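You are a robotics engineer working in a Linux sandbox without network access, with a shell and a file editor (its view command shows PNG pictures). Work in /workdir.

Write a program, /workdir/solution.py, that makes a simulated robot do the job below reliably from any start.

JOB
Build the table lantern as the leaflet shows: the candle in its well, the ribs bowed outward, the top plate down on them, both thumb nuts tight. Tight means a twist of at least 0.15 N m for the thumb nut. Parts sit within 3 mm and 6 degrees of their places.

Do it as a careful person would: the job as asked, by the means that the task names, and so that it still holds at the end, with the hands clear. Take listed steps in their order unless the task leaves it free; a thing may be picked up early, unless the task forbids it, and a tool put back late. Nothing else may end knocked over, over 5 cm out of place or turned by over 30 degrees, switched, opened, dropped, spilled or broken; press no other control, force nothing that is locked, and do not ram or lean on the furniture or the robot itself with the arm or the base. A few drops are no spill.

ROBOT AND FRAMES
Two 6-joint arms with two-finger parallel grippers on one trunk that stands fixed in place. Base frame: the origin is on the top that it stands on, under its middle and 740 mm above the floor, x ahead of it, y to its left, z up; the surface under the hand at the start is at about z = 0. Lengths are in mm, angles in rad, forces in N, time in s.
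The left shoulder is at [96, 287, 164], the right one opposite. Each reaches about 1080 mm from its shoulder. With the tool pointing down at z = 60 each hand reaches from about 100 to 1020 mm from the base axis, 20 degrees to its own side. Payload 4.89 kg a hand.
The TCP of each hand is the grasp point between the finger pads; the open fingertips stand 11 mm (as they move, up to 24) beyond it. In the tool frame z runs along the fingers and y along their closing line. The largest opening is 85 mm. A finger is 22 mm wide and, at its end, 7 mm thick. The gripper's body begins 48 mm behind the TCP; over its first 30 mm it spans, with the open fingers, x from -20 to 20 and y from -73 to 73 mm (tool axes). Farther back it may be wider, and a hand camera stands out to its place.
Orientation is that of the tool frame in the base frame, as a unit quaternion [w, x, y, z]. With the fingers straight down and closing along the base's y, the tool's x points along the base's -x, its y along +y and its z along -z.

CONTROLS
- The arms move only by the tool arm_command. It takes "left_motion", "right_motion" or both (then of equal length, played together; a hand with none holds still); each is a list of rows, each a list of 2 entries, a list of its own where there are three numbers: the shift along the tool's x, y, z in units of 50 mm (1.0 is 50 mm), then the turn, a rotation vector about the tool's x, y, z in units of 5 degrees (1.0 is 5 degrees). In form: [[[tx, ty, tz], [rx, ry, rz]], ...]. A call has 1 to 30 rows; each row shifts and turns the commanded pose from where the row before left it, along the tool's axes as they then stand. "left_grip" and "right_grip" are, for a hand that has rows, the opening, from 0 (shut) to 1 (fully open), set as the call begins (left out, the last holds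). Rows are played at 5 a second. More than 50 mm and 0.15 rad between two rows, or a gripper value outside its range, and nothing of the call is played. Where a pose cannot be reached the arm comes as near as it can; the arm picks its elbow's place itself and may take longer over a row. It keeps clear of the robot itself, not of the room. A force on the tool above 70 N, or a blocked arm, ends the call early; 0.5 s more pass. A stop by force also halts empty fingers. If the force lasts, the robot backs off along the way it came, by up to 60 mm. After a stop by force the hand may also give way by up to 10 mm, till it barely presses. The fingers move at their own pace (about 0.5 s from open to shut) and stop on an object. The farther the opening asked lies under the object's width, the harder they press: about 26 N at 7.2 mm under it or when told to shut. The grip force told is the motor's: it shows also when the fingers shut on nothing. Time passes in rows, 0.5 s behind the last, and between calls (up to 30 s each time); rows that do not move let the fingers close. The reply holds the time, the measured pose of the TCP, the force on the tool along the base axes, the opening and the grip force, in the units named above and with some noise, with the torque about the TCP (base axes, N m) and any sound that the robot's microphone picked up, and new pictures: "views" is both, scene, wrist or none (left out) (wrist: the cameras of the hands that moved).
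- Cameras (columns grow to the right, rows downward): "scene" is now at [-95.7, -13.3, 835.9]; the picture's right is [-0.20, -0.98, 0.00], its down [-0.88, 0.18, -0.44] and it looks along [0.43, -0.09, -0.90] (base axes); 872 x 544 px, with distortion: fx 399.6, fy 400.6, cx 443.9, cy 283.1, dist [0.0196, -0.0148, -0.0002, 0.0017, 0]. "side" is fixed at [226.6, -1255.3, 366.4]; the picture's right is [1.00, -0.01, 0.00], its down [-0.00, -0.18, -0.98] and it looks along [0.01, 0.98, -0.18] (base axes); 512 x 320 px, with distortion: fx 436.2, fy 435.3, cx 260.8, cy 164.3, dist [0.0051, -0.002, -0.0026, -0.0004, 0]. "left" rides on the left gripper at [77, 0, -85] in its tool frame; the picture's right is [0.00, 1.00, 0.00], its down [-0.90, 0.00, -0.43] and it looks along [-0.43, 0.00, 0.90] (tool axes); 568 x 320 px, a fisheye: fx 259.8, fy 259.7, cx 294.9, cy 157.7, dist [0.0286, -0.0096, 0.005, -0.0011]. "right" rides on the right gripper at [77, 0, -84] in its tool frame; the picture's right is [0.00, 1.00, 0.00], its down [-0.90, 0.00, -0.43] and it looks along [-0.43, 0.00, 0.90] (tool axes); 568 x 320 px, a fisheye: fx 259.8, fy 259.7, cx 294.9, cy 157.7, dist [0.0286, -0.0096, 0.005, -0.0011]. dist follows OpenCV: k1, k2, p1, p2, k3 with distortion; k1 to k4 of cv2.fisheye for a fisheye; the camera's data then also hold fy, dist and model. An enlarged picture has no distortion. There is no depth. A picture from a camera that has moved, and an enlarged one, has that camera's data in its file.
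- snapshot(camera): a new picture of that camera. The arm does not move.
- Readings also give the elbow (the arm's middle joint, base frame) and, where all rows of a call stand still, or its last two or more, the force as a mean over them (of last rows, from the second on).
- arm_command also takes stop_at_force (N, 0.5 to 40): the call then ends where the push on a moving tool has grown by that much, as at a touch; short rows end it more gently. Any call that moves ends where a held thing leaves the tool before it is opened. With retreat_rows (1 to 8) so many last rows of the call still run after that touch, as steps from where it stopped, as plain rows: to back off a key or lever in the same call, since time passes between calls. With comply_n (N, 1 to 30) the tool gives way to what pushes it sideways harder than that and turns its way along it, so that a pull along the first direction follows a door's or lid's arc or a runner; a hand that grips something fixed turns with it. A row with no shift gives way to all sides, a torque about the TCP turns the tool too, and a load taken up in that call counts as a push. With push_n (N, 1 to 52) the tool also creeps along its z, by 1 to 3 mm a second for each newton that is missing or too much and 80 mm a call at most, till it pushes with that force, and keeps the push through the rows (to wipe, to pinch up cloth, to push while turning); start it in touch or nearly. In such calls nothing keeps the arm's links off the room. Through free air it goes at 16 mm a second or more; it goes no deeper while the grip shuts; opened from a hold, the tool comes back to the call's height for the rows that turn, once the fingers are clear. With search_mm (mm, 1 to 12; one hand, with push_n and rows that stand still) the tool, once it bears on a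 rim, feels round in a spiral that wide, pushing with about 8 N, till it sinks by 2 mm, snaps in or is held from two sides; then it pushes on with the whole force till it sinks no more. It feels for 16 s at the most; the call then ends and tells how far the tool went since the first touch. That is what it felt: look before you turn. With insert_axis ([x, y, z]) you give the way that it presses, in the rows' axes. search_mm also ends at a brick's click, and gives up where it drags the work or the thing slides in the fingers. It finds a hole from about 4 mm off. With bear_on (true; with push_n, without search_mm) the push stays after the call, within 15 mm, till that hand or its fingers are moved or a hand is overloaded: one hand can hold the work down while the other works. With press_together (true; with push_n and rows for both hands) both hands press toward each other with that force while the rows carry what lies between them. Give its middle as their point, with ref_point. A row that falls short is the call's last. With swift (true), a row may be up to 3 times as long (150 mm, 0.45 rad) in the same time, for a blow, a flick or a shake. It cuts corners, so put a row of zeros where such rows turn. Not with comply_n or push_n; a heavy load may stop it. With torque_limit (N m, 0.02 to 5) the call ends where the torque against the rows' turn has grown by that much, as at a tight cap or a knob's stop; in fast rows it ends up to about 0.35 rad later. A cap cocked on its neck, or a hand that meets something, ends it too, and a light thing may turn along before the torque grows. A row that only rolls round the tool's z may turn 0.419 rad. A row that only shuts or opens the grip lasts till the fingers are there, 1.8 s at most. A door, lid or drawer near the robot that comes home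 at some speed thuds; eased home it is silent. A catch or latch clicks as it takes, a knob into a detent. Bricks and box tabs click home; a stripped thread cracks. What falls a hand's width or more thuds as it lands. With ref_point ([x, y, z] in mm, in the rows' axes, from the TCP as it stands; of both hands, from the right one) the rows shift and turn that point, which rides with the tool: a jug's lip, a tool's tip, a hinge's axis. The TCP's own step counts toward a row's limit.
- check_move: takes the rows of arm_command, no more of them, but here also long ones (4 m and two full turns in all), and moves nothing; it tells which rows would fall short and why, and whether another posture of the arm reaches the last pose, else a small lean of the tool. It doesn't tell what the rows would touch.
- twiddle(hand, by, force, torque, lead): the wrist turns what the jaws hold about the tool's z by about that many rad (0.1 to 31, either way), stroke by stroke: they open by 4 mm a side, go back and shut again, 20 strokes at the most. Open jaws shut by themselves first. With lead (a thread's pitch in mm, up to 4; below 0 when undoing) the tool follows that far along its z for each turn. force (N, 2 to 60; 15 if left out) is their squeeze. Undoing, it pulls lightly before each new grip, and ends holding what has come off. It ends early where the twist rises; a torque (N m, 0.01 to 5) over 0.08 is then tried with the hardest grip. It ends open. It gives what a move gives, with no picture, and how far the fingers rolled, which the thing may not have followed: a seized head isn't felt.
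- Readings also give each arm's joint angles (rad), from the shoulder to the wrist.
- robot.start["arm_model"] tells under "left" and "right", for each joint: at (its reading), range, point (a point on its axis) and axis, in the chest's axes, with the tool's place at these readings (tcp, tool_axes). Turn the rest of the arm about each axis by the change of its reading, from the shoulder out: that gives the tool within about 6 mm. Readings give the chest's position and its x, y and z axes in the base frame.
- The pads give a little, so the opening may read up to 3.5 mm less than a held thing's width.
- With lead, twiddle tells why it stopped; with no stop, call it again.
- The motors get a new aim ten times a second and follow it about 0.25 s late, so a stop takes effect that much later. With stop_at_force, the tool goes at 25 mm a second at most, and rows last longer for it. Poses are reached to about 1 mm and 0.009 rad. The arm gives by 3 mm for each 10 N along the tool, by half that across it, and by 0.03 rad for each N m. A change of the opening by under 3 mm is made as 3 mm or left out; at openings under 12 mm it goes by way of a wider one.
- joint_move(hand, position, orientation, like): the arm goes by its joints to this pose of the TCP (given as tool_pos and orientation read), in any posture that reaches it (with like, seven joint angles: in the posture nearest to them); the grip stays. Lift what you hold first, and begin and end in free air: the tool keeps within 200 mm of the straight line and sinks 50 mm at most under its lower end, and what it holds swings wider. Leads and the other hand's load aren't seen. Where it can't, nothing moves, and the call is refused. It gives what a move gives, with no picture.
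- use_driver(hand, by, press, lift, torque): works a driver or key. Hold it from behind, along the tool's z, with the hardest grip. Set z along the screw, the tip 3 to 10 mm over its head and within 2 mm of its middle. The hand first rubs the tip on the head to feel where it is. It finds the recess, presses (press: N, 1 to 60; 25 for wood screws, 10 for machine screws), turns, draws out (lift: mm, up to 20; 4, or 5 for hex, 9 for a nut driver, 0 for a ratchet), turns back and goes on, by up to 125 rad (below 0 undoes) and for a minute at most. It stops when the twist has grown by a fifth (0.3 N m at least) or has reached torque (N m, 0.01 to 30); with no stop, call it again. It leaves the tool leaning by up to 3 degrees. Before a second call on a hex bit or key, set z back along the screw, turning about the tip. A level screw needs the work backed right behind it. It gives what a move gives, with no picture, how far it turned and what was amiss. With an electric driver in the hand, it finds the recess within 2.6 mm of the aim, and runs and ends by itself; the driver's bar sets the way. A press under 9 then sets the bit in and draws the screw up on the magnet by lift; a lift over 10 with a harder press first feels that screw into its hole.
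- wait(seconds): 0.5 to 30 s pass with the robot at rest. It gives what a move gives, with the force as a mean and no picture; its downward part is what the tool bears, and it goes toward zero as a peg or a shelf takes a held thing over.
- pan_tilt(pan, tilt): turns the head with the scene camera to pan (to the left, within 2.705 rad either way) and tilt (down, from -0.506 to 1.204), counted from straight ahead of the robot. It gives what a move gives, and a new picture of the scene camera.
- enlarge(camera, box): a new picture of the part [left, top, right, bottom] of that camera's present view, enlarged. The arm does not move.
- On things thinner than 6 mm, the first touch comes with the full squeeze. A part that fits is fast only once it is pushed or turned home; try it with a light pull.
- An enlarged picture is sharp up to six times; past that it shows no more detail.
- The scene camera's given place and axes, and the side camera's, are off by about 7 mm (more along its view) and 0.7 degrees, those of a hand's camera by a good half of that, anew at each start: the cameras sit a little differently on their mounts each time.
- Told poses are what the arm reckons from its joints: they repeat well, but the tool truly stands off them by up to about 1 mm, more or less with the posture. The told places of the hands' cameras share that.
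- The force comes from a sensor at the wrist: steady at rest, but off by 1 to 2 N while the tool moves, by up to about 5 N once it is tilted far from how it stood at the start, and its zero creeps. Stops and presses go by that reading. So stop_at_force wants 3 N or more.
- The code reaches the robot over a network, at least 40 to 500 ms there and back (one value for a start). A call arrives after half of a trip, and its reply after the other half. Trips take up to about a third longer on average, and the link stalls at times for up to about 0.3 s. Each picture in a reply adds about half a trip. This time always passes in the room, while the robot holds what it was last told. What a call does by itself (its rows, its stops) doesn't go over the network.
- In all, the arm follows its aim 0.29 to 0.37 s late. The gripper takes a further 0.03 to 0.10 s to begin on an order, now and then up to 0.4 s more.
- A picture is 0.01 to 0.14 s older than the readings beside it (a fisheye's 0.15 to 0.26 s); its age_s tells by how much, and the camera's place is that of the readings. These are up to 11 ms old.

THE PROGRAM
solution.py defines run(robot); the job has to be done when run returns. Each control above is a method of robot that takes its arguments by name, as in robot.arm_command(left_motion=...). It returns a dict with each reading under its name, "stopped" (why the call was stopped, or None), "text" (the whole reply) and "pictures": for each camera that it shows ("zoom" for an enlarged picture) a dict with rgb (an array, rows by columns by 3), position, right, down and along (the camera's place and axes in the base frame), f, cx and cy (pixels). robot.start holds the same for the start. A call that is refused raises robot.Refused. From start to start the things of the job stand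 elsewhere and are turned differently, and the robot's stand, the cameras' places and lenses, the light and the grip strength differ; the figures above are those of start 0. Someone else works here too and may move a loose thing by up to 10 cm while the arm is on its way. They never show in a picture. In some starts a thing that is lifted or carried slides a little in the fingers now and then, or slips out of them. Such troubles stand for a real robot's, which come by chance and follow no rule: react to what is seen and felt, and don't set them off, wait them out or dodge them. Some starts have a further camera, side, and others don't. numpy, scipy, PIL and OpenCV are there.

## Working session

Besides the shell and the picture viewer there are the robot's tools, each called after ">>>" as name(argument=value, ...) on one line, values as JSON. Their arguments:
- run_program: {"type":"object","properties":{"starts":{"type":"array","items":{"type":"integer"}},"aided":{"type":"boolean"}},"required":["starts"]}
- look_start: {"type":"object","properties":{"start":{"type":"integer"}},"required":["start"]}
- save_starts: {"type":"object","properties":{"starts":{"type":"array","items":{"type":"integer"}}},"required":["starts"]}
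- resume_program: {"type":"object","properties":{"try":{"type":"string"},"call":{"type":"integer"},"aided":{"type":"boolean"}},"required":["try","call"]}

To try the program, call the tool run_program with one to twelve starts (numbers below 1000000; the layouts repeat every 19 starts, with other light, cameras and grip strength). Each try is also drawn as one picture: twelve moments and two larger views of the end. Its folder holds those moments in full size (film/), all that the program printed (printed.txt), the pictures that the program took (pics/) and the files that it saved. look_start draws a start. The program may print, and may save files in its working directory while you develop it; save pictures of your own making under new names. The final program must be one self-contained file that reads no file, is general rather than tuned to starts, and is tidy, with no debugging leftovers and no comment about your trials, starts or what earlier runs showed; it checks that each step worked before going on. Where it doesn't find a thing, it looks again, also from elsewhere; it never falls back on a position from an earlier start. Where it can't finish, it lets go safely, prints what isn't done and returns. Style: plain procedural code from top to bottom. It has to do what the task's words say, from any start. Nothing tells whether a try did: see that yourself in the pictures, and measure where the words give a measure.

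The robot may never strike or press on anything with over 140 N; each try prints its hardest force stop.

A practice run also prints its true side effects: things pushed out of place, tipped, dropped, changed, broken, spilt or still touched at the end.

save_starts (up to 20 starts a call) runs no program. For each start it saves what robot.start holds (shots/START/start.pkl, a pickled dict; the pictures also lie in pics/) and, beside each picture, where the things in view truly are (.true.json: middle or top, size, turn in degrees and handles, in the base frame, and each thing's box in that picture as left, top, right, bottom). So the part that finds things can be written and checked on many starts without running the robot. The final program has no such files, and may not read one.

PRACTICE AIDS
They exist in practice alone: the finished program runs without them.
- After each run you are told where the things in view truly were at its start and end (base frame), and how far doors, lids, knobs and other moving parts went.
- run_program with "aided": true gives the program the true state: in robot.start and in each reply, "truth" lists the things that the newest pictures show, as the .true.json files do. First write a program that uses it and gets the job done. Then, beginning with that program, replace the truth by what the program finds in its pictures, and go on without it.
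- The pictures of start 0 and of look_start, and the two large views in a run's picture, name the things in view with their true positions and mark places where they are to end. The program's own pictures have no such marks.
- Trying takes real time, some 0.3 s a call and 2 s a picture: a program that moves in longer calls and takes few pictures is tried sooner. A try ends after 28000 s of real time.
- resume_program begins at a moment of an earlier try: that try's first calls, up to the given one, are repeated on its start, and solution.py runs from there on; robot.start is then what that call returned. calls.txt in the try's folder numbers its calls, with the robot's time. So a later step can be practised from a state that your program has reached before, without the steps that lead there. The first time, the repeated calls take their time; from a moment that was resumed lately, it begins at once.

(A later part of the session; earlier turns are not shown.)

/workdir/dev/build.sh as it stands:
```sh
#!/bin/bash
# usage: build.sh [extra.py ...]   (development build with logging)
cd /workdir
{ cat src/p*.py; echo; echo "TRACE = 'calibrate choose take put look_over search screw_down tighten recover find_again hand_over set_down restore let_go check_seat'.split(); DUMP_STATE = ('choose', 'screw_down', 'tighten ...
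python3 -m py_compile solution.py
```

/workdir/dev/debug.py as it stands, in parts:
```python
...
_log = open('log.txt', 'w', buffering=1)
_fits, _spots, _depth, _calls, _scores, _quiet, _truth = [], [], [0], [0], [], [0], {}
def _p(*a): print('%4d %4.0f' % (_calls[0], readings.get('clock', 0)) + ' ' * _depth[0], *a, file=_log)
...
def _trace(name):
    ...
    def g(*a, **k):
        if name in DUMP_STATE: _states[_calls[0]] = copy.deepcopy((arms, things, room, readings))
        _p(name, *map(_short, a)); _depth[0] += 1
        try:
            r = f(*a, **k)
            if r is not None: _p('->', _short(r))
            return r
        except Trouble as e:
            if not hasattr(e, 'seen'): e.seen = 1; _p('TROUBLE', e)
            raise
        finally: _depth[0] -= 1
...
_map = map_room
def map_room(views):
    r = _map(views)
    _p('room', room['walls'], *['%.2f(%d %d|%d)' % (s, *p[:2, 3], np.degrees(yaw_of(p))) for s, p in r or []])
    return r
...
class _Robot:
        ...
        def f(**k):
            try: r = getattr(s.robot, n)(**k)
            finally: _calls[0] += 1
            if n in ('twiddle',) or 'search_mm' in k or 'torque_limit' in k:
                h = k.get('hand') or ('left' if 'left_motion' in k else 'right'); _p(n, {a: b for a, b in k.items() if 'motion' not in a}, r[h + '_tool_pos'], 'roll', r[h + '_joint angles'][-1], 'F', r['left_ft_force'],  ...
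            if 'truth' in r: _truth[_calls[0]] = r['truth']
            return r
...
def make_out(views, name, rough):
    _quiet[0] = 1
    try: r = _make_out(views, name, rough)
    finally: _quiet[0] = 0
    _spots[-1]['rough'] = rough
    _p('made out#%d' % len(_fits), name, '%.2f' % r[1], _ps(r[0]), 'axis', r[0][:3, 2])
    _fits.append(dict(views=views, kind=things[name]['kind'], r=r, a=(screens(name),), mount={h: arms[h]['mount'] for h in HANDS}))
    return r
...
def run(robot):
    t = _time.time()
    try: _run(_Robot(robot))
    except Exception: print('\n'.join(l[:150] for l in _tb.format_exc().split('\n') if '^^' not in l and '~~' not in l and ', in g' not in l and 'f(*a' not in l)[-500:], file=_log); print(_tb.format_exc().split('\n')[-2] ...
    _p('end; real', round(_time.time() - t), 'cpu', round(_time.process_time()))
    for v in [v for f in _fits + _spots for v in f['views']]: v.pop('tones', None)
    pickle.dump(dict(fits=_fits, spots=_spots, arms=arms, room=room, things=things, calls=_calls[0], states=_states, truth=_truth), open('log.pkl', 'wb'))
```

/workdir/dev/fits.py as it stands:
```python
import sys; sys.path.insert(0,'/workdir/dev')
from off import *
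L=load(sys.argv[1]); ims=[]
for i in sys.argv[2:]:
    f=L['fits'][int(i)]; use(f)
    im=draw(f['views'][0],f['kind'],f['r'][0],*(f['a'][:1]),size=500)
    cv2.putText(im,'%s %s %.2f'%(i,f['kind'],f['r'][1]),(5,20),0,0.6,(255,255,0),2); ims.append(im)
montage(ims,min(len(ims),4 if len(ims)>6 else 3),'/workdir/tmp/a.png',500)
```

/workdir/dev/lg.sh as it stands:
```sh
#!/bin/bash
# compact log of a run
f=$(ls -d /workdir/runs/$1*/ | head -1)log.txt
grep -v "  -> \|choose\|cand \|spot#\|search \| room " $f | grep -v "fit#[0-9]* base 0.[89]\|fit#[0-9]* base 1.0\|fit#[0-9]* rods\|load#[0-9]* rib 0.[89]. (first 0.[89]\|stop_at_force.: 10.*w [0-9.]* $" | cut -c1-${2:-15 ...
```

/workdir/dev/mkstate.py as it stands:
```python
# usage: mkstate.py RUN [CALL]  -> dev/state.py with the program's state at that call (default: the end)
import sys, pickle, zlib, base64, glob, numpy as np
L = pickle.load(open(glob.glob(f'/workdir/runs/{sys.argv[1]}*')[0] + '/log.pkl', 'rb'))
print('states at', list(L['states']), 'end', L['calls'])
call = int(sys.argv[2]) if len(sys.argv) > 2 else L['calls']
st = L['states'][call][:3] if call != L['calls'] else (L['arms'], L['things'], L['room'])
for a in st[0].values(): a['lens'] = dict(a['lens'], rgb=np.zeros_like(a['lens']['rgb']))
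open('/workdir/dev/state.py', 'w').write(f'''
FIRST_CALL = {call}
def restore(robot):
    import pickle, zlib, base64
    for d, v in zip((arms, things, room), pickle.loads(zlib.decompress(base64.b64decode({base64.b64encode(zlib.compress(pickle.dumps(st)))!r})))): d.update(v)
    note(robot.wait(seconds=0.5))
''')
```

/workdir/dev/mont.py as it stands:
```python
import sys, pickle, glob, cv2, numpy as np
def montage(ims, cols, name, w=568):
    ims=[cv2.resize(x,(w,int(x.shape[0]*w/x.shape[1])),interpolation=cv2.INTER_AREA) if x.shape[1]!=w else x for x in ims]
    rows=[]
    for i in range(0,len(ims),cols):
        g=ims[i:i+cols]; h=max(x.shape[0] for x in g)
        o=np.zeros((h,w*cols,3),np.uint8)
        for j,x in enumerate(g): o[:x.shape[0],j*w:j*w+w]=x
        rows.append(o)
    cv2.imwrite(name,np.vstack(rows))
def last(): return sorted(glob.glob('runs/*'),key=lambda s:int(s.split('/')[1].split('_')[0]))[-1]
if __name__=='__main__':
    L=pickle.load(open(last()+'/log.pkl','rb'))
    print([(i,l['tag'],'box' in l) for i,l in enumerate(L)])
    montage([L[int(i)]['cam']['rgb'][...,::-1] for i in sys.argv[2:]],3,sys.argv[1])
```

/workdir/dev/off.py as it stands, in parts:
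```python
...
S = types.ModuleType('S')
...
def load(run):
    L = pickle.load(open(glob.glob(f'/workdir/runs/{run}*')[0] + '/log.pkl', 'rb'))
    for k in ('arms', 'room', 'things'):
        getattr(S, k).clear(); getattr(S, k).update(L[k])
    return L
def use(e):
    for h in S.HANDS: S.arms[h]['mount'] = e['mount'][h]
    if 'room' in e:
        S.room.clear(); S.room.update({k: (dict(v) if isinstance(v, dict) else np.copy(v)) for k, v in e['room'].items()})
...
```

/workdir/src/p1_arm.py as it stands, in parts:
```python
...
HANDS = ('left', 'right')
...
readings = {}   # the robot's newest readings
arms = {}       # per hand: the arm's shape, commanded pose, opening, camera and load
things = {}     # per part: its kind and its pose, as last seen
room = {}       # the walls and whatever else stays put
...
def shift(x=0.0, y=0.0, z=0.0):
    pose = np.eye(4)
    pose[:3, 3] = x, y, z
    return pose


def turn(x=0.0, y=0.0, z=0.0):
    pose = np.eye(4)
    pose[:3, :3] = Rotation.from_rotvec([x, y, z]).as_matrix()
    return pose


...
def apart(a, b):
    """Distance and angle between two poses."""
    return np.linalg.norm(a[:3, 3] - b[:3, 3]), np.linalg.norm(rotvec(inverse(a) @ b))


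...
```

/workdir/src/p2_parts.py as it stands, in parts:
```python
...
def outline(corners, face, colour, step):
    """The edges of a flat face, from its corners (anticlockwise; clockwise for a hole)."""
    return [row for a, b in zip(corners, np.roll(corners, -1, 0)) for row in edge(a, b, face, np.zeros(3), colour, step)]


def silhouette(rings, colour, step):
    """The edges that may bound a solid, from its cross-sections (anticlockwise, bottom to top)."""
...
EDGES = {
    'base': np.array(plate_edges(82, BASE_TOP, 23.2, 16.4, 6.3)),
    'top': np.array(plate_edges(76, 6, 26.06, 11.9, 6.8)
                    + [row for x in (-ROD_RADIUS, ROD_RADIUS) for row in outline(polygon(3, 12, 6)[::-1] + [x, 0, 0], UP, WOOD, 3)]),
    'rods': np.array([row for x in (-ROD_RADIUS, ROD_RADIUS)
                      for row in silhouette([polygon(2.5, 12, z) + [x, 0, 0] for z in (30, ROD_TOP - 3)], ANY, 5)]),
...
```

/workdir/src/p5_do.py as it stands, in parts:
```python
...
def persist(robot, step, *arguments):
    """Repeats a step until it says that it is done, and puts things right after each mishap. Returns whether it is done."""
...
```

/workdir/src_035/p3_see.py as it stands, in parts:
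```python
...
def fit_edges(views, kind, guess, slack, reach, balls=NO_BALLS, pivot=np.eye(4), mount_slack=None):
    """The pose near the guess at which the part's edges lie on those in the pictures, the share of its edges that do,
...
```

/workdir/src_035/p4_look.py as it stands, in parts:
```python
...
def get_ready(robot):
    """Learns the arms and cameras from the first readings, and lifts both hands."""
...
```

```bash
cd /workdir; awk '/choose/{exit} {print}' runs/042_start131/log.txt | grep -v "cand \|fit#.*rods" | cut -c1-150 | awk 'NR<=70'
```

```text
   4    2 room [636. 576.] 0.86(400 64|2) 0.39(484 -224|29) 0.32(416 -660|-4) 0.25(424 364|-12) 0.17(656 -480|15)
   6    8 room [636. 624.] 0.91(408 60|2) 0.51(104 -248|-29) 0.41(148 216|-15) 0.39(484 -232|29) 0.32(416 -660|-4)
   6    8 search  base 1 [  ]
   6    8  spot#0 base 3
   6    8  -> [(209.7 97.4 0.0|11.8 t0.0)]
   6    8 calibrate  right [  ]
   6    8  TROUBLE the right hand cannot look at the base
   6    8 recover 
   9   11 room [636. 624.] 0.91(408 60|2) 0.53(104 -248|-29) 0.44(176 268|-26) 0.44(540 524|-8) 0.39(484 -232|29)
  10   11 room [636. 624.] 0.91(408 60|2) 0.53(104 -248|-29) 0.44(176 268|-26) 0.44(540 524|-8) 0.39(484 -232|29)
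  10   11 search  base 1 [  ]
  10   11  spot#1 base 3
  10   11  -> [(209.6 96.9 0.0|12.1 t0.0)]
  10   11 calibrate  right [  ]
  10   11  TROUBLE the right hand cannot look at the base
  10   11 recover 
  13   15 room [636. 624.] 0.91(408 60|2) 0.53(104 -248|-29) 0.44(172 268|-26) 0.44(540 524|-8) 0.39(484 -232|29)
  14   15 room [636. 624.] 0.91(408 60|2) 0.53(104 -248|-29) 0.45(176 268|-26) 0.44(540 524|-8) 0.39(484 -232|29)
  14   15 look_over  [327.39 -65.11   0.  ] 330 [0.   0.52 1.05]
  15   22  -> left
  16   22 look_over  [327.39 -65.11   0.  ] 330 [2.09 2.62 3.14]
  16   22 look_over  [327.39 -65.11   0.  ] 330 [4.19 4.71 5.24]
  17   27  -> left
  18   27 search  base 1 [    ]
  18   27  spot#2 base 5
  18   27  -> [(209.6 96.9 0.0|12.2 t0.0)]
  18   27 calibrate  right [    ]
  18   27  TROUBLE the right hand cannot look at the base
  18   27 recover 
  21   29 room [636. 624.] 0.81(400 156|-4) 0.80(492 452|-29) 0.51(424 -144|9) 0.32(416 -660|-4) 0.29(160 -288|0)
  23   35 room [636. 624.] 0.81(400 156|-4) 0.76(488 444|-29) 0.51(424 -144|9) 0.40(140 -28|6) 0.32(416 -660|-4)
  23   35 look_over  [ 322.87 -185.82    0.  ] 330 [1.57 2.09 2.62]
  25   43  -> left
  26   43 look_over  [ 322.87 -185.82    0.  ] 330 [3.67 4.19 4.71]
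  28   50  -> right
  29   50 look_over  [ 322.87 -185.82    0.  ] 330 [5.76 0.   0.52]
  30   53  -> right
  31   53 search  base 1 [     ]
  31   53  spot#3 base 6
  31   53  -> [(204.5 98.1 0.0|12.1 t0.0)]
  31   53 calibrate  right [     ]
  46   68  fit#0 base 0.67 (207.0 101.6 -0.0|12.4 t0.3) [ 3.16  2.87 -0.01] [-0.25  0.08  0.3 ]
  46   68  fit#1 base 0.66 (207.0 101.6 0.0|12.4 t0.2) [0.01 0.   0.  ] [-0.24  0.06  0.03]
  46   68  fit#2 base 0.71 (207.1 101.6 0.0|12.4 t0.2) [ 0.04 -0.01  0.  ] [-0.19 -0.02  0.  ]
  46   68  fit#3 base 0.70 (207.1 101.6 0.0|12.4 t0.1) [0.   0.02 0.  ] [-0.12 -0.04 -0.  ]
  46   68 calibrate  left [11]
  62   90  fit#7 base 0.97 (207.0 102.3 0.0|12.2 t0.1) [0.1  0.66 0.02] [ 0.12 -0.03 -0.26]
  62   90  fit#8 base 0.97 (207.0 102.3 -0.0|12.2 t0.1) [-0. -0. -0.] [ 0.12 -0.02 -0.  ]
  62   90  fit#9 base 0.97 (207.0 102.3 -0.0|12.2 t0.2) [-0. -0. -0.] [ 0.16 -0.03  0.  ]
  62   90  fit#10 base 0.98 (207.0 102.3 -0.0|12.2 t0.2) [ 0. -0. -0.] [ 0.16 -0.04  0.  ]
  62   90 room [636. 624.] 0.88(408 68|2) 0.45(180 268|-18) 0.45(184 -400|-8) 0.39(492 356|-29) 0.34(140 -68|8)
  62   90 search  top 1 [16] 0.00
  62   90  spot#4 top 16
  62   90  -> [(273.8 -269.7 0.0|96.4 t0.0)]
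  62   90 search  rib 6 [16] 18.00
  62   90  spot#5 rib 16
  62   90  look_over  [300 300 0] 330
  64  109   -> right
  65  109  spot#6 rib 17
  65  109  look_over  [300 -300 0] 330
  66  122   -> right
  67  122  spot#7 rib 18
  67  122  look_over  [130 230 0] 330
  68  134   -> left
  69  134  spot#8 rib 19
  69  134  look_over  [480 330 0] 330
  70  146   -> left
  71  146  spot#9 rib 20
  71  146  look_over  [300 480 0] 330
  72  160   -> left
```

```bash
cd /workdir; python3 - <<'E'
import sys; sys.path.insert(0,'dev')
from mont import *
import os
fs=sorted(f for f in os.listdir('runs/042_start131/pics') if f.endswith('png') and ('left' in f or 'right' in f))
print(fs[:12])
montage([cv2.imread('runs/042_start131/pics/'+f) for f in fs[2:8]],3,'tmp/a.png',w=500)
E
```

```text
['000_left.png', '000_right.png', '003_left.png', '004_right.png', '007_left.png', '009_left.png', '010_right.png', '011_left.png', '014_left.png', '015_right.png', '016_left.png', '019_left.png']
```

View /workdir/tmp/a.png

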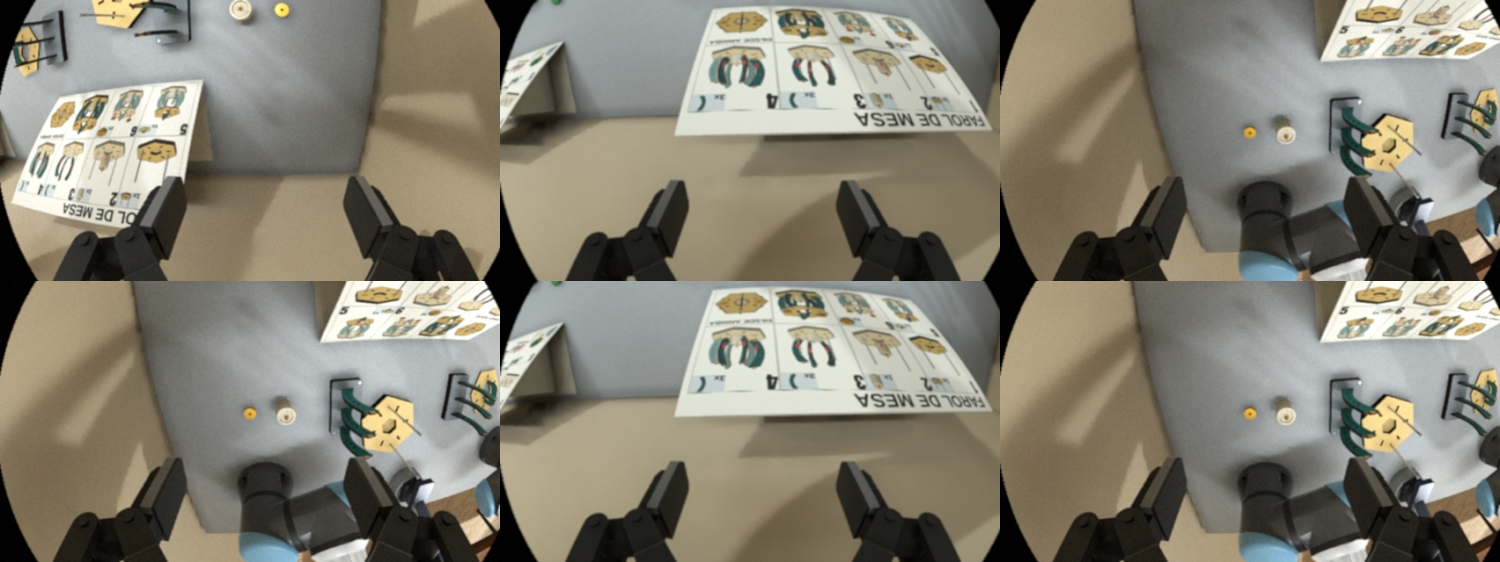

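```bash
cd /workdir; python3 - <<'E'
s = open('dev/debug.py').read()
s = s.replace("_fits, _spots, _depth,", """class _Store:
    '''keeps entries on disk; each picture once'''
    seen = {}
    def __init__(s, tag): s.tag, s.n = tag, 0
    def __len__(s): return s.n
    def append(s, e):
        vs = []
        for v in e['views']:
            if '_id' not in v:
                v['_id'] = _Store.seen['n'] = _Store.seen.get('n', 0) + 1
                pickle.dump(('view', v['_id'], dict({k: x for k, x in v.items() if k not in ('tones', 'rgb')}, png=cv2.imencode('.png', v['rgb'])[1])), _disk)
            vs.append(v['_id'])
        pickle.dump((s.tag, s.n, dict(e, views=vs)), _disk); _disk.flush(); s.n += 1
_disk = open('log.stream', 'wb')
_fits, _spots = _Store('fits'), _Store('spots')
_depth,""").replace("= [], [], [0], [0], [], [0], {}", "= [0], [0], [], [0], {}")
s = s.replace("    _spots[-1]['rough'] = rough\n", "")
s = s.replace("_fits.append(dict(views=views, kind=things[name]['kind'], r=r,", "_fits.append(dict(views=views, rough=rough, name=name, things=copy.deepcopy(things), room=copy.deepcopy(room), kind=things[name]['kind'], r=r,")
s = s.replace("    for v in [v for f in _fits + _spots for v in f['views']]: v.pop('tones', None)\n", "")
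s = s.replace("dict(fits=_fits, spots=_spots, arms=arms", "dict(arms=arms")
s = s.replace("copy.deepcopy((arms, things, room, readings))", "copy.deepcopy(({h: dict(a, lens=dict(a['lens'], rgb=None)) for h, a in arms.items()}, things, room, {k: v for k, v in readings.items() if k != 'truth'}))")
s = s.replace("round(_time.process_time()))", "round(_time.process_time()), 'MB', __import__('resource').getrusage(0).ru_maxrss // 1024)")
s = s.replace("""    r = _map(views)
""", """    _spots.append(dict(views=list(views), kind='room', room=copy.deepcopy(room), mount={h: arms[h]['mount'] for h in HANDS}))
    r = _map(views)
""").replace("_p('room', room['walls'],", "_p('room#%d' % (len(_spots) - 1), room['walls'], [k[-1] for k in room['fixed'] if 'leaflet' in k],")
open('dev/debug.py', 'w').write(s)
s = open('dev/off.py').read()
s = s.replace("""    for k in ('arms', 'room', 'things'):""", """    stream = glob.glob(f'/workdir/runs/{run}*')[0] + '/log.stream'
    if 'fits' not in L:
        L['fits'], L['spots'], V = [], [], {}
        with open(stream, 'rb') as f:
            while f.peek(1):
                tag, n, e = pickle.load(f)
                if tag == 'view': e['rgb'] = cv2.imdecode(e.pop('png'), 1); V[n] = e
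                else: e['views'] = [V[i] for i in e['views']]; L[tag].append(e)
    for k in ('arms', 'room', 'things'):""")
open('dev/off.py', 'w').write(s)
s = open('dev/mkstate.py').read()
s = s.replace("np.zeros_like(a['lens']['rgb'])", "np.zeros((320, 568, 3), np.uint8)")
open('dev/mkstate.py', 'w').write(s)
E
sed -i 's/\\| room "/\\| room[ #]"/' dev/lg.sh
cat > tmp/q.py <<'E'
import sys; sys.path.insert(0,'dev')
from off import *
import re, os
for r in sorted(glob.glob('runs/03[345]*')+glob.glob('runs/04*')):
    if not os.path.exists(r+'/log.pkl'): continue
    L = load(r[5:])
    sp = L['spots']
    firsts = [sp[0]] + [e for e in sp if e.get('kind')=='top'][:1]
    tr = [t['centre'] for c in L['truth'] for t in L['truth'][c] if t['name']=='leaflet'] if 'truth' in L else []
    pickle.dump(dict(arms=L['arms'], spots=firsts, leaflets=sorted({tuple(t) for t in tr})), open('tmp/room_%s.pkl' % r[5:].split('start')[1], 'wb'))
    del L
E
python3 tmp/q.py; ls tmp/room_* | wc -l
cat > dev/x9.py <<'E'
def run(robot):
    get_ready(robot)
    persist(robot, survey)
E
dev/build.sh dev/x9.py
for s in 132 134 135 137 138 139; do echo == $s; dev/lg.sh 042_start$s 140 | grep -B4 -A1 TROUBLE | grep -v "^--" | head -40; done
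```

```text
28
== 132
   8   16 calibrate  right [   ]
  23   38 calibrate  left [9]
  39   64 take  right candle (0.0 0.0 40.0|-30.0 t0.0)
  43  102  fit#14 candle 1.00 (104.8 165.5 -0.0|0.0 t0.0) [-0.35 -1.24 -0.04] [0.01 0.05 0.  ]
  46  109  TROUBLE the candle is not in the fingers
  46  109 recover 
 316  602  fit#110 nut 0.70 (287.9 17.9 148.9|-12.1 t0.1) [ 0.25 -0.26  0.42] [ 0.19  0.04 -0.36]
 316  602  fit#111 nut 0.69 (288.0 17.8 148.7|-1.7 t0.1) [ 0.3  -0.42  0.18] [ 0.13 -0.01  0.04]
 316  602  fit#112 nut 0.67 (288.0 17.7 148.3|8.2 t0.1) [ 0.23 -0.61 -0.17] [ 0.14  0.14 -0.06]
 316  602 take  left nut 1 (-3.1 3.1 28.5|135.0 t22.9)
 317  615  TROUBLE the left arm has no free way
 317  615 recover 
== 134
 289  446  fit#110 nut 0.84 (430.6 361.6 0.1|4.4 t0.0) [-0.4   2.42  0.09] [ 0.   -0.    8.45]
 289  446  fit#111 nut 0.85 (430.6 361.6 0.1|6.8 t0.0) [0.02 2.41 0.15] [0.   0.   0.75]
 289  446  fit#112 nut 0.85 (430.6 361.6 0.1|8.8 t0.0) [0.45 2.42 0.09] [-0.    0.   -7.19]
 293  452   load#113 nut 0.83 (first 0.83) (431.3 362.0 0.1|6.8 t0.3) [ 0.3   0.18 -0.09] [ 0.09 -0.09  0.01] 
 294  455  TROUBLE the nut 2 has slipped out of the fingers
 294  455 recover 
== 135
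 266  491 take  left nut 2 (0.0 0.0 31.3|-135.0 t0.0)
 269  501  fit#109 nut 0.80 (309.2 468.5 0.0|-6.5 t0.0) [-0.68 -1.23  0.03] [ 0.    0.   -5.77]
 269  501  fit#110 nut 0.86 (309.2 468.5 -0.0|12.4 t0.0) [-0.89 -1.06 -0.  ] [0.   0.   3.13]
 269  501  fit#111 nut 0.81 (309.2 468.5 0.0|22.4 t0.0) [-1.06 -0.92  0.03] [ 0.   -0.    3.15]
 273  510  TROUBLE the nut 2 is not in the fingers
 273  510 recover 
== 137
 265  384  fit#95 nut 0.00 (244.5 248.6 0.0|3.6 t0.0) [ 0. -0.  0.] [ 0.  0. -0.]
 265  384  fit#96 nut 0.00 (244.5 248.6 0.0|13.6 t0.0) [ 0. -0.  0.] [ 0.  0. -0.]
 265  384  fit#97 nut 0.00 (244.5 248.6 0.0|23.6 t0.0) [0. 0. 0.] [ 0.  0. -0.]
 265  384  fit#98 nut 0.00 (244.5 248.6 0.0|3.6 t0.0) [ 0. -0.  0.] [ 0.  0. -0.]
 265  384  TROUBLE the nut 2 is not where it was
 265  384 recover 
== 138
== 139
 295  446  fit#108 nut 0.43 (305.4 173.1 148.9|-83.5 t0.2) [0.02 0.13 0.12] [ 0.01 -0.03  0.08]
 295  446  fit#109 nut 0.40 (305.4 173.2 149.2|-73.6 t0.3) [-0.01  0.24  0.44] [-0.02 -0.14 -0.08]
 295  446  fit#110 nut 0.40 (305.5 173.2 149.3|-63.5 t0.3) [-0.01  0.29  0.54] [-0.02 -0.12  0.07]
 295  446  fit#111 nut 0.43 (305.4 173.1 148.9|-83.4 t0.3) [-0.    0.    0.04] [-0.02 -0.04  0.1 ]
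 295  446  TROUBLE the nut 1 does not sit right
 295  446 recover 
 486  846  fit#184 nut 0.41 (318.2 64.4 144.5|38.6 t0.0) [0.22 0.05 0.88] [0.03 0.03 1.8 ]
 486  846  fit#185 nut 0.31 (318.1 64.5 144.3|47.6 t0.0) [0.23 0.09 0.64] [0.01 0.01 0.8 ]
 486  846  fit#186 nut 0.39 (318.1 64.5 144.1|55.3 t0.0) [0.25 0.11 0.5 ] [ 0.    0.02 -1.52]
 486  846  fit#187 nut 0.41 (318.4 64.3 145.0|38.3 t0.1) [ 0.06 -0.23  0.54] [ 0.04  0.03 -0.3 ]
 486  846  TROUBLE cannot see the nut 2 on its rod
 486  846 recover 
 529  929  fit#195 nut 0.29 (318.5 65.7 144.2|124.8 t0.0) [ 0.05 -0.2   0.37] [ 0.   -0.01  0.21]
 529  929  fit#196 nut 0.29 (318.6 65.6 144.4|134.6 t0.0) [-0.13 -0.23  0.65] [-0.   -0.    0.02]
 529  929  fit#197 nut 0.29 (318.5 65.7 144.2|144.3 t0.0) [-0.04 -0.21  0.4 ] [ 0.   -0.01 -0.24]
 529  929  fit#198 nut 0.28 (318.5 65.6 144.3|125.3 t0.0) [-0.07 -0.02  0.16] [ 0.   -0.01  0.47]
 529  929  TROUBLE cannot see the nut 2 on its rod
 529  929 recover 
 579 1050   look_over  [ 280.89 -594.43   11.38] 225.69 [2.09 2.62 3.14]
 581 1056   look_over  [ 280.89 -594.43   11.38] 225.69 [4.19 4.71 5.24]
 583 1059   sift#15 3 0.51(254 -621 36 t100)
 583 1059   made out#200 nut 2 0.14 (252.7 -627.8 46.3|-54.2 t76.1) axis [ 0.42  0.88 -0.24]
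 583 1059   TROUBLE cannot find the nut 2
 583 1059 recover Traceback (most recent call last):
  File "/workdir/tmp/q.py", line 8, in <module>
    firsts = [sp[0]] + [e for e in sp if e.get('kind')=='top'][:1]
              ~~^^^
IndexError: list index out of range
```

```bash
cd /workdir; dev/lg.sh 042_start132 150 | awk '$1>=39 && $1<=72' | grep -v look_over; echo; dev/lg.sh 042_start132 150 | awk '$1>=316 && $1<=345' | grep -v "look_over\|fit#"; echo == 135; dev/lg.sh 042_start135 150 | awk '$1>=266 && $1<=300' | grep -v "look_over"; echo == 137;  dev/lg.sh 042_start137 150 | awk '$1>=260 && $1<=295' | grep -v "look_over"; echo == 138; grep -B6 -A3 "no room" runs/042_start138/log.txt | cut -c1-150
```

```text
  39   64 take  right candle (0.0 0.0 40.0|-30.0 t0.0)
  43  102  fit#14 candle 1.00 (104.8 165.5 -0.0|0.0 t0.0) [-0.35 -1.24 -0.04] [0.01 0.05 0.  ]
  46  109  TROUBLE the candle is not in the fingers
  46  109 recover 
  49  116  find_again  candle
  57  144   sift#5 3 0.78(151 134 35 t4)
  63  164   sift#6 3 0.89(151 135 35 t2)
  63  164   made out#15 candle 0.97 (150.9 134.8 0.0|167.6 t0.0) axis [-0.  0.  1.]
  63  164 take  right candle (0.0 0.0 40.0|-60.0 t0.0)
  66  174  fit#16 candle 0.99 (150.8 134.4 -0.0|167.6 t0.0) [-0.06  0.4  -0.02] [0.04 0.03 0.  ]
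  71  183   load#17 candle 0.83 (first 0.83) (151.2 134.2 0.3|167.6 t0.3) [-0.11  0.23  0.31] [0.09 0.14 0.  ] 

 316  602 take  left nut 1 (-3.1 3.1 28.5|135.0 t22.9)
 317  615  TROUBLE the left arm has no free way
 317  615 recover 
 320  646 take  left nut 1 (-3.1 3.1 28.5|135.0 t22.9)
 329  700   load#116 nut 0.84 (first 0.84) (532.5 270.4 0.0|6.0 t0.1) [-0.01  0.06 -0.06] [ 0.02 -0.04  0.02] 
 331  705 set_down  left
 334  720  play left {'stop_at_force': 5} (154.4 123.4 28.6|30.4 t22.8) short [ 0.27 -1.14 39.92] F [0.3, -0.2, 1.7] w 25.1 stopped in row 23 (left ha
 334  720  let_go  left
 337  726 take  right nut 1 (0.0 0.0 26.0|-105.0 t0.0)
 345  747   load#120 nut 0.83 (first 0.83) (150.4 120.8 0.2|-99.9 t0.0) [0.03 0.05 0.26] [ 0.02  0.02 -0.03] 
== 135
 266  491  fit#106 nut 0.82 (316.8 140.5 149.0|-45.7 t0.1) [-0.08  0.26  0.32] [-0.2   0.22  0.49]
 266  491  fit#107 nut 0.74 (317.1 140.4 148.3|-36.1 t0.1) [ 0.34  0.32 -0.44] [-0.05  0.22  0.09]
 266  491  fit#108 nut 0.73 (317.1 140.3 148.4|-26.3 t0.1) [ 0.41  0.22 -0.31] [-0.09  0.08 -0.13]
 266  491 take  left nut 2 (0.0 0.0 31.3|-135.0 t0.0)
 269  501  fit#109 nut 0.80 (309.2 468.5 0.0|-6.5 t0.0) [-0.68 -1.23  0.03] [ 0.    0.   -5.77]
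 269  501  fit#110 nut 0.86 (309.2 468.5 -0.0|12.4 t0.0) [-0.89 -1.06 -0.  ] [0.   0.   3.13]
 269  501  fit#111 nut 0.81 (309.2 468.5 0.0|22.4 t0.0) [-1.06 -0.92  0.03] [ 0.   -0.    3.15]
 273  510  TROUBLE the nut 2 is not in the fingers
 273  510 recover 
 275  515  find_again  nut 2
 282  536   sift#6 3 0.70(249 519 12 t100)
 290  564   sift#7 3 1.16(249 520 15 t154)
 290  564   made out#112 nut 2 0.68 (250.0 519.9 0.0|-125.1 t0.0) axis [-0.  0.  1.]
 290  564 take  left nut 2 (-4.2 1.1 28.5|165.0 t22.9)
 293  575  fit#113 nut 0.90 (249.8 519.8 0.1|-124.0 t0.0) [ 0.28 -0.11  0.14] [-0.   -0.01  1.09]
 293  575  fit#114 nut 0.88 (249.8 519.8 0.2|-122.0 t0.0) [ 0.25 -0.13  0.15] [-0.   -0.01 -6.88]
 293  575  fit#115 nut 0.89 (249.7 519.8 0.1|-97.4 t0.0) [ 0.21 -0.25  0.11] [-0.01 -0.    7.78]
 299  585   load#116 nut 0.90 (first 0.90) (249.3 520.5 0.3|-124.0 t0.1) [-0.02 -0.04  0.12] [-0.04 -0.03  0.  ] 
== 137
 260  371  fit#92 base 0.55 (162.3 113.1 0.2|5.1 t0.0) [ 0.22  0.07 -0.  ] [-0.  0. -0.]
 260  371  fit#93 base 0.55 (162.2 113.1 0.2|5.1 t0.0) [-0.   -0.   -0.01] [-0.  0.  0.]
 261  371  fit#94 top 0.99 (162.4 113.0 138.4|-174.9 t0.0) [-0.11 -0.15  0.  ] [ 0.    0.02 -0.04]
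 261  371 take  right nut 2 (0.0 0.0 26.0|-75.0 t0.0)
 265  384  fit#95 nut 0.00 (244.5 248.6 0.0|3.6 t0.0) [ 0. -0.  0.] [ 0.  0. -0.]
 265  384  fit#96 nut 0.00 (244.5 248.6 0.0|13.6 t0.0) [ 0. -0.  0.] [ 0.  0. -0.]
 265  384  fit#97 nut 0.00 (244.5 248.6 0.0|23.6 t0.0) [0. 0. 0.] [ 0.  0. -0.]
 265  384  fit#98 nut 0.00 (244.5 248.6 0.0|3.6 t0.0) [ 0. -0.  0.] [ 0.  0. -0.]
 265  384  TROUBLE the nut 2 is not where it was
 265  384 recover 
 268  390  find_again  nut 2
 274  401   sift#5 3 0.82(310 209 12 t112)
 280  415   sift#6 3 1.13(309 209 11 t19)
 280  415   made out#99 nut 2 0.78 (310.3 208.9 0.0|-177.1 t0.0) axis [0. 0. 1.]
 280  415 take  right nut 2 (0.0 0.0 26.0|105.0 t0.0)
 283  427  fit#100 nut 0.83 (310.4 209.0 0.0|-176.4 t0.0) [-0.09 -0.1   0.02] [-0.    0.    0.76]
 283  427  fit#101 nut 0.83 (310.4 209.0 -0.0|-168.0 t0.0) [-0.09 -0.1  -0.02] [ 0.   -0.   -0.92]
 283  427  fit#102 nut 0.75 (310.4 209.0 -0.0|-157.1 t0.0) [-0.12 -0.08 -0.04] [0.   0.   0.03]
 290  437   load#103 nut 0.90 (first 0.90) (311.2 209.1 0.1|-176.3 t0.1) [-0.33  0.03  0.08] [-0.04  0.04  0.  ] 
 292  440 put  right (54.0 0.0 144.0|-150.0 t0.0)
 294  443   load#104 nut 1.00 (first 1.00) (209.5 110.1 201.1|-144.6 t0.3) [-0.01  0.06  0.08] [-0.02 -0.02  0.01] 
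 295  443  fit#105 top 0.94 (163.1 113.2 138.7|5.1 t0.0) [0.91 0.07 0.43] [0.01 0.03 0.01]
== 138
 295  522 choose nut [12] 0
 295  522  -> [right nut 2 (-1.1 4.2 33.7|-75.0 t22.9)]
 295  522 take  right nut 2 (-1.1 4.2 33.7|-75.0 t22.9)
 299  536  fit#117 nut 1.00 (319.3 170.2 0.1|6.0 t0.0) [-0.61  0.23  0.08] [ 0.   -0.    7.69]
 299  536  fit#118 nut 1.00 (319.3 170.1 0.1|8.1 t0.0) [-0.56  0.32  0.08] [-0.   -0.   -0.17]
 299  536  fit#119 nut 1.00 (319.3 170.2 0.0|12.2 t0.0) [-0.49  0.43  0.05] [ 0.   -0.   -6.06]
 299  536  TROUBLE no room to take the nut 2
 299  536 recover 
 303  545 choose nut [12] 0
 303  545  -> [right nut 2 (1.1 4.2 33.7|-105.0 t22.9)]
```

```bash
cd /workdir; python3 dev/fits.py 042_start139 108 184 195 >/dev/null; cp tmp/a.png tmp/b.png; python3 dev/fits.py 042_start137 95 >/dev/null; python3 - <<'E'
import cv2, numpy as np
a,b=cv2.imread('/workdir/tmp/b.png'),cv2.imread('/workdir/tmp/a.png')
print(a.shape,b.shape)
b=b[:, :a.shape[1]//3]
b=cv2.resize(b,(int(b.shape[1]*a.shape[0]/b.shape[0]),a.shape[0]))
cv2.imwrite('/workdir/tmp/a.png',cv2.resize(np.hstack([a,b]),None,fx=0.75,fy=0.75))
E
```

```text
(500, 1500, 3) (500, 500, 3)
```

View /workdir/tmp/a.png

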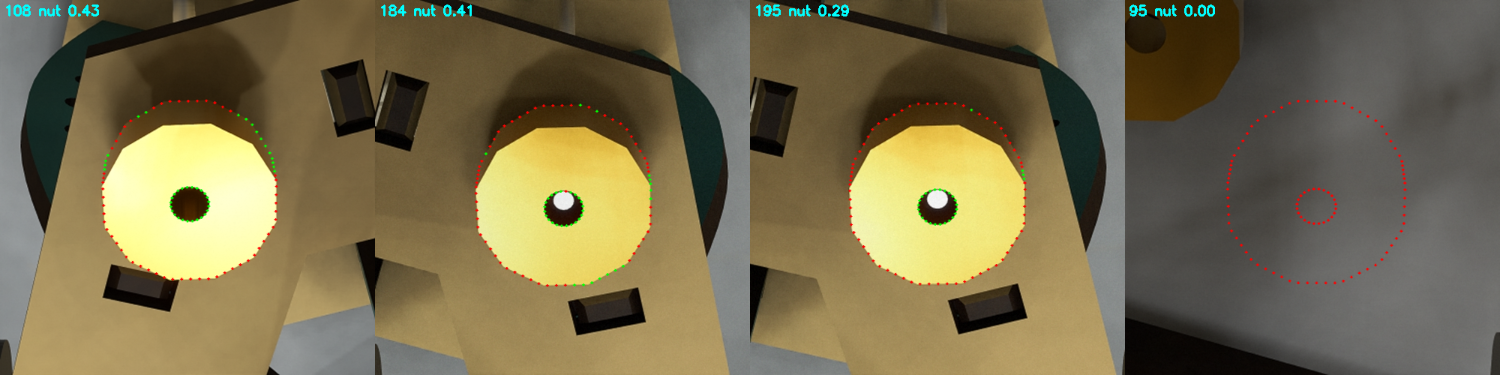

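```bash
cd /workdir; cat > tmp/q.py <<'E'
import sys; sys.path.insert(0,'dev')
from off import *
import os
out=[]
rng=np.random.default_rng(0)
for r in sorted(glob.glob('runs/035*')+glob.glob('runs/04*')):
    if not os.path.exists(r+'/log.pkl'): continue
    L = load(r[5:])
    best={}
    for i,f in enumerate(L['fits']):
        if f['kind']=='nut' and 'guess' in f and len(f['views'])==1:
            k=id(f['views'][0]['rgb'])
            if k not in best or f['r'][1]>best[k][1]['r'][1]: best[k]=(i,f)
    fs=sorted(best.values(), key=lambda x:x[1]['r'][1])
    fs=fs[:4]+[fs[4+j] for j in rng.permutation(max(len(fs)-4,0))[:8]]
    for i,f in fs:
        v=f['views'][0]; v.pop('tones',None)
        out.append(dict(f, run=r[-3:], i=i, arms={h:dict(a,lens=None) for h,a in L['arms'].items()}))
    del L
pickle.dump(out,open('tmp/nuts.pkl','wb')); print(len(out))
E
python3 tmp/q.py
cat > dev/t14.py <<'E'
import sys; sys.path.insert(0,'dev')
from off import *
F=pickle.load(open('tmp/nuts.pkl','rb'))
from types import SimpleNamespace
P=S.polygon; sil=np.array(S.silhouette([P(13,12,6),P(13,12,15)],S.BRASS,1.5))
rest=S.outline(P(2.8,24,15)[::-1],S.UP,-S.DARK,1)+S.outline(P(2.8,24,0),-S.UP,-S.DARK,1)+S.outline(P(7,24,0)[::-1],-S.UP,S.ANY,2)
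def anyof(mask): 
    s=sil.copy(); s[mask,12:]=0; return list(s)
V={'old':list(sil)+rest,'any':anyof(slice(None))+rest,'anyface':anyof(abs(sil[:,8])>0.9)+rest,
   'anyface+rim':[r for r in sil if r[8]<0.9]+S.outline(P(13,12,15),S.UP,S.ANY,1.5)+rest}
res={}
for n,e in V.items():
    S.EDGES['nut']=np.array(e); rows=[]
    for f in F:
        S.arms.update(f['arms']); use(f)
        g=f['r'][0]@S.shift(1.0,-0.7,0.3)@S.turn(z=0.08) if f['slack'][0]>1 else f['guess']
        p,s,_=S.fit_edges(f['views'],'nut',g,f['slack'],f['reach'],*f['a'])
        neg=S.fit_edges(f['views'],'nut',f['r'][0]@S.shift(0,14,0),f['slack'],f['reach'],*f['a'])
        d=p[:3,3]-f['r'][0][:3,3]
        rows.append([f['r'][1],s,np.hypot(*d[:2]),d[2],neg[1] if S.apart(neg[0],p)[0]>3 else 0])
    R=res[n]=np.array(rows); ok=R[:,0]>0.2
    print(n,'share pct',np.percentile(R[ok,1],[0,2,10,50]),'dxy',np.percentile(R[ok,2],[50,90,100]),'dz',np.percentile(R[ok,3],[0,10,50,90,100]),'neg',np.percentile(R[:,4],[50,90,100]))
for k in np.argsort(res['anyface'][:,1])[:8]: print(F[k]['run'],F[k]['i'],[res[n][k,1].round(2) for n in V])
E
python3 dev/t14.py
```

```text
213
old share pct [0.29 0.48 0.64 0.78] dxy [0.04 0.19 2.56] dz [-3.41 -0.07  0.    0.26  1.25] neg [0.05 0.11 0.21]
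any share pct [0.73 0.79 0.84 0.95] dxy [0.06 0.22 1.96] dz [-2.68 -0.    0.06  0.31  0.8 ] neg [0.08 0.16 0.32]
anyface share pct [0.58 0.61 0.65 0.78] dxy [0.04 0.2  2.47] dz [-3.3  -0.03  0.02  0.27  0.72] neg [0.07 0.13 0.3 ]
anyface+rim share pct [0.48 0.56 0.65 0.79] dxy [0.04 0.2  2.37] dz [-3.18 -0.02  0.04  0.27  0.71] neg [0.07 0.13 0.24]
137 95 [np.float64(0.0), np.float64(0.0), np.float64(0.0), np.float64(0.0)]
125 233 [np.float64(0.07), np.float64(0.07), np.float64(0.06), np.float64(0.07)]
125 268 [np.float64(0.07), np.float64(0.08), np.float64(0.08), np.float64(0.06)]
125 265 [np.float64(0.06), np.float64(0.07), np.float64(0.08), np.float64(0.06)]
125 204 [np.float64(0.12), np.float64(0.14), np.float64(0.12), np.float64(0.08)]
125 230 [np.float64(0.15), np.float64(0.16), np.float64(0.15), np.float64(0.16)]
125 275 [np.float64(0.14), np.float64(0.16), np.float64(0.15), np.float64(0.13)]
136 174 [np.float64(0.59), np.float64(0.9), np.float64(0.58), np.float64(0.48)]
```

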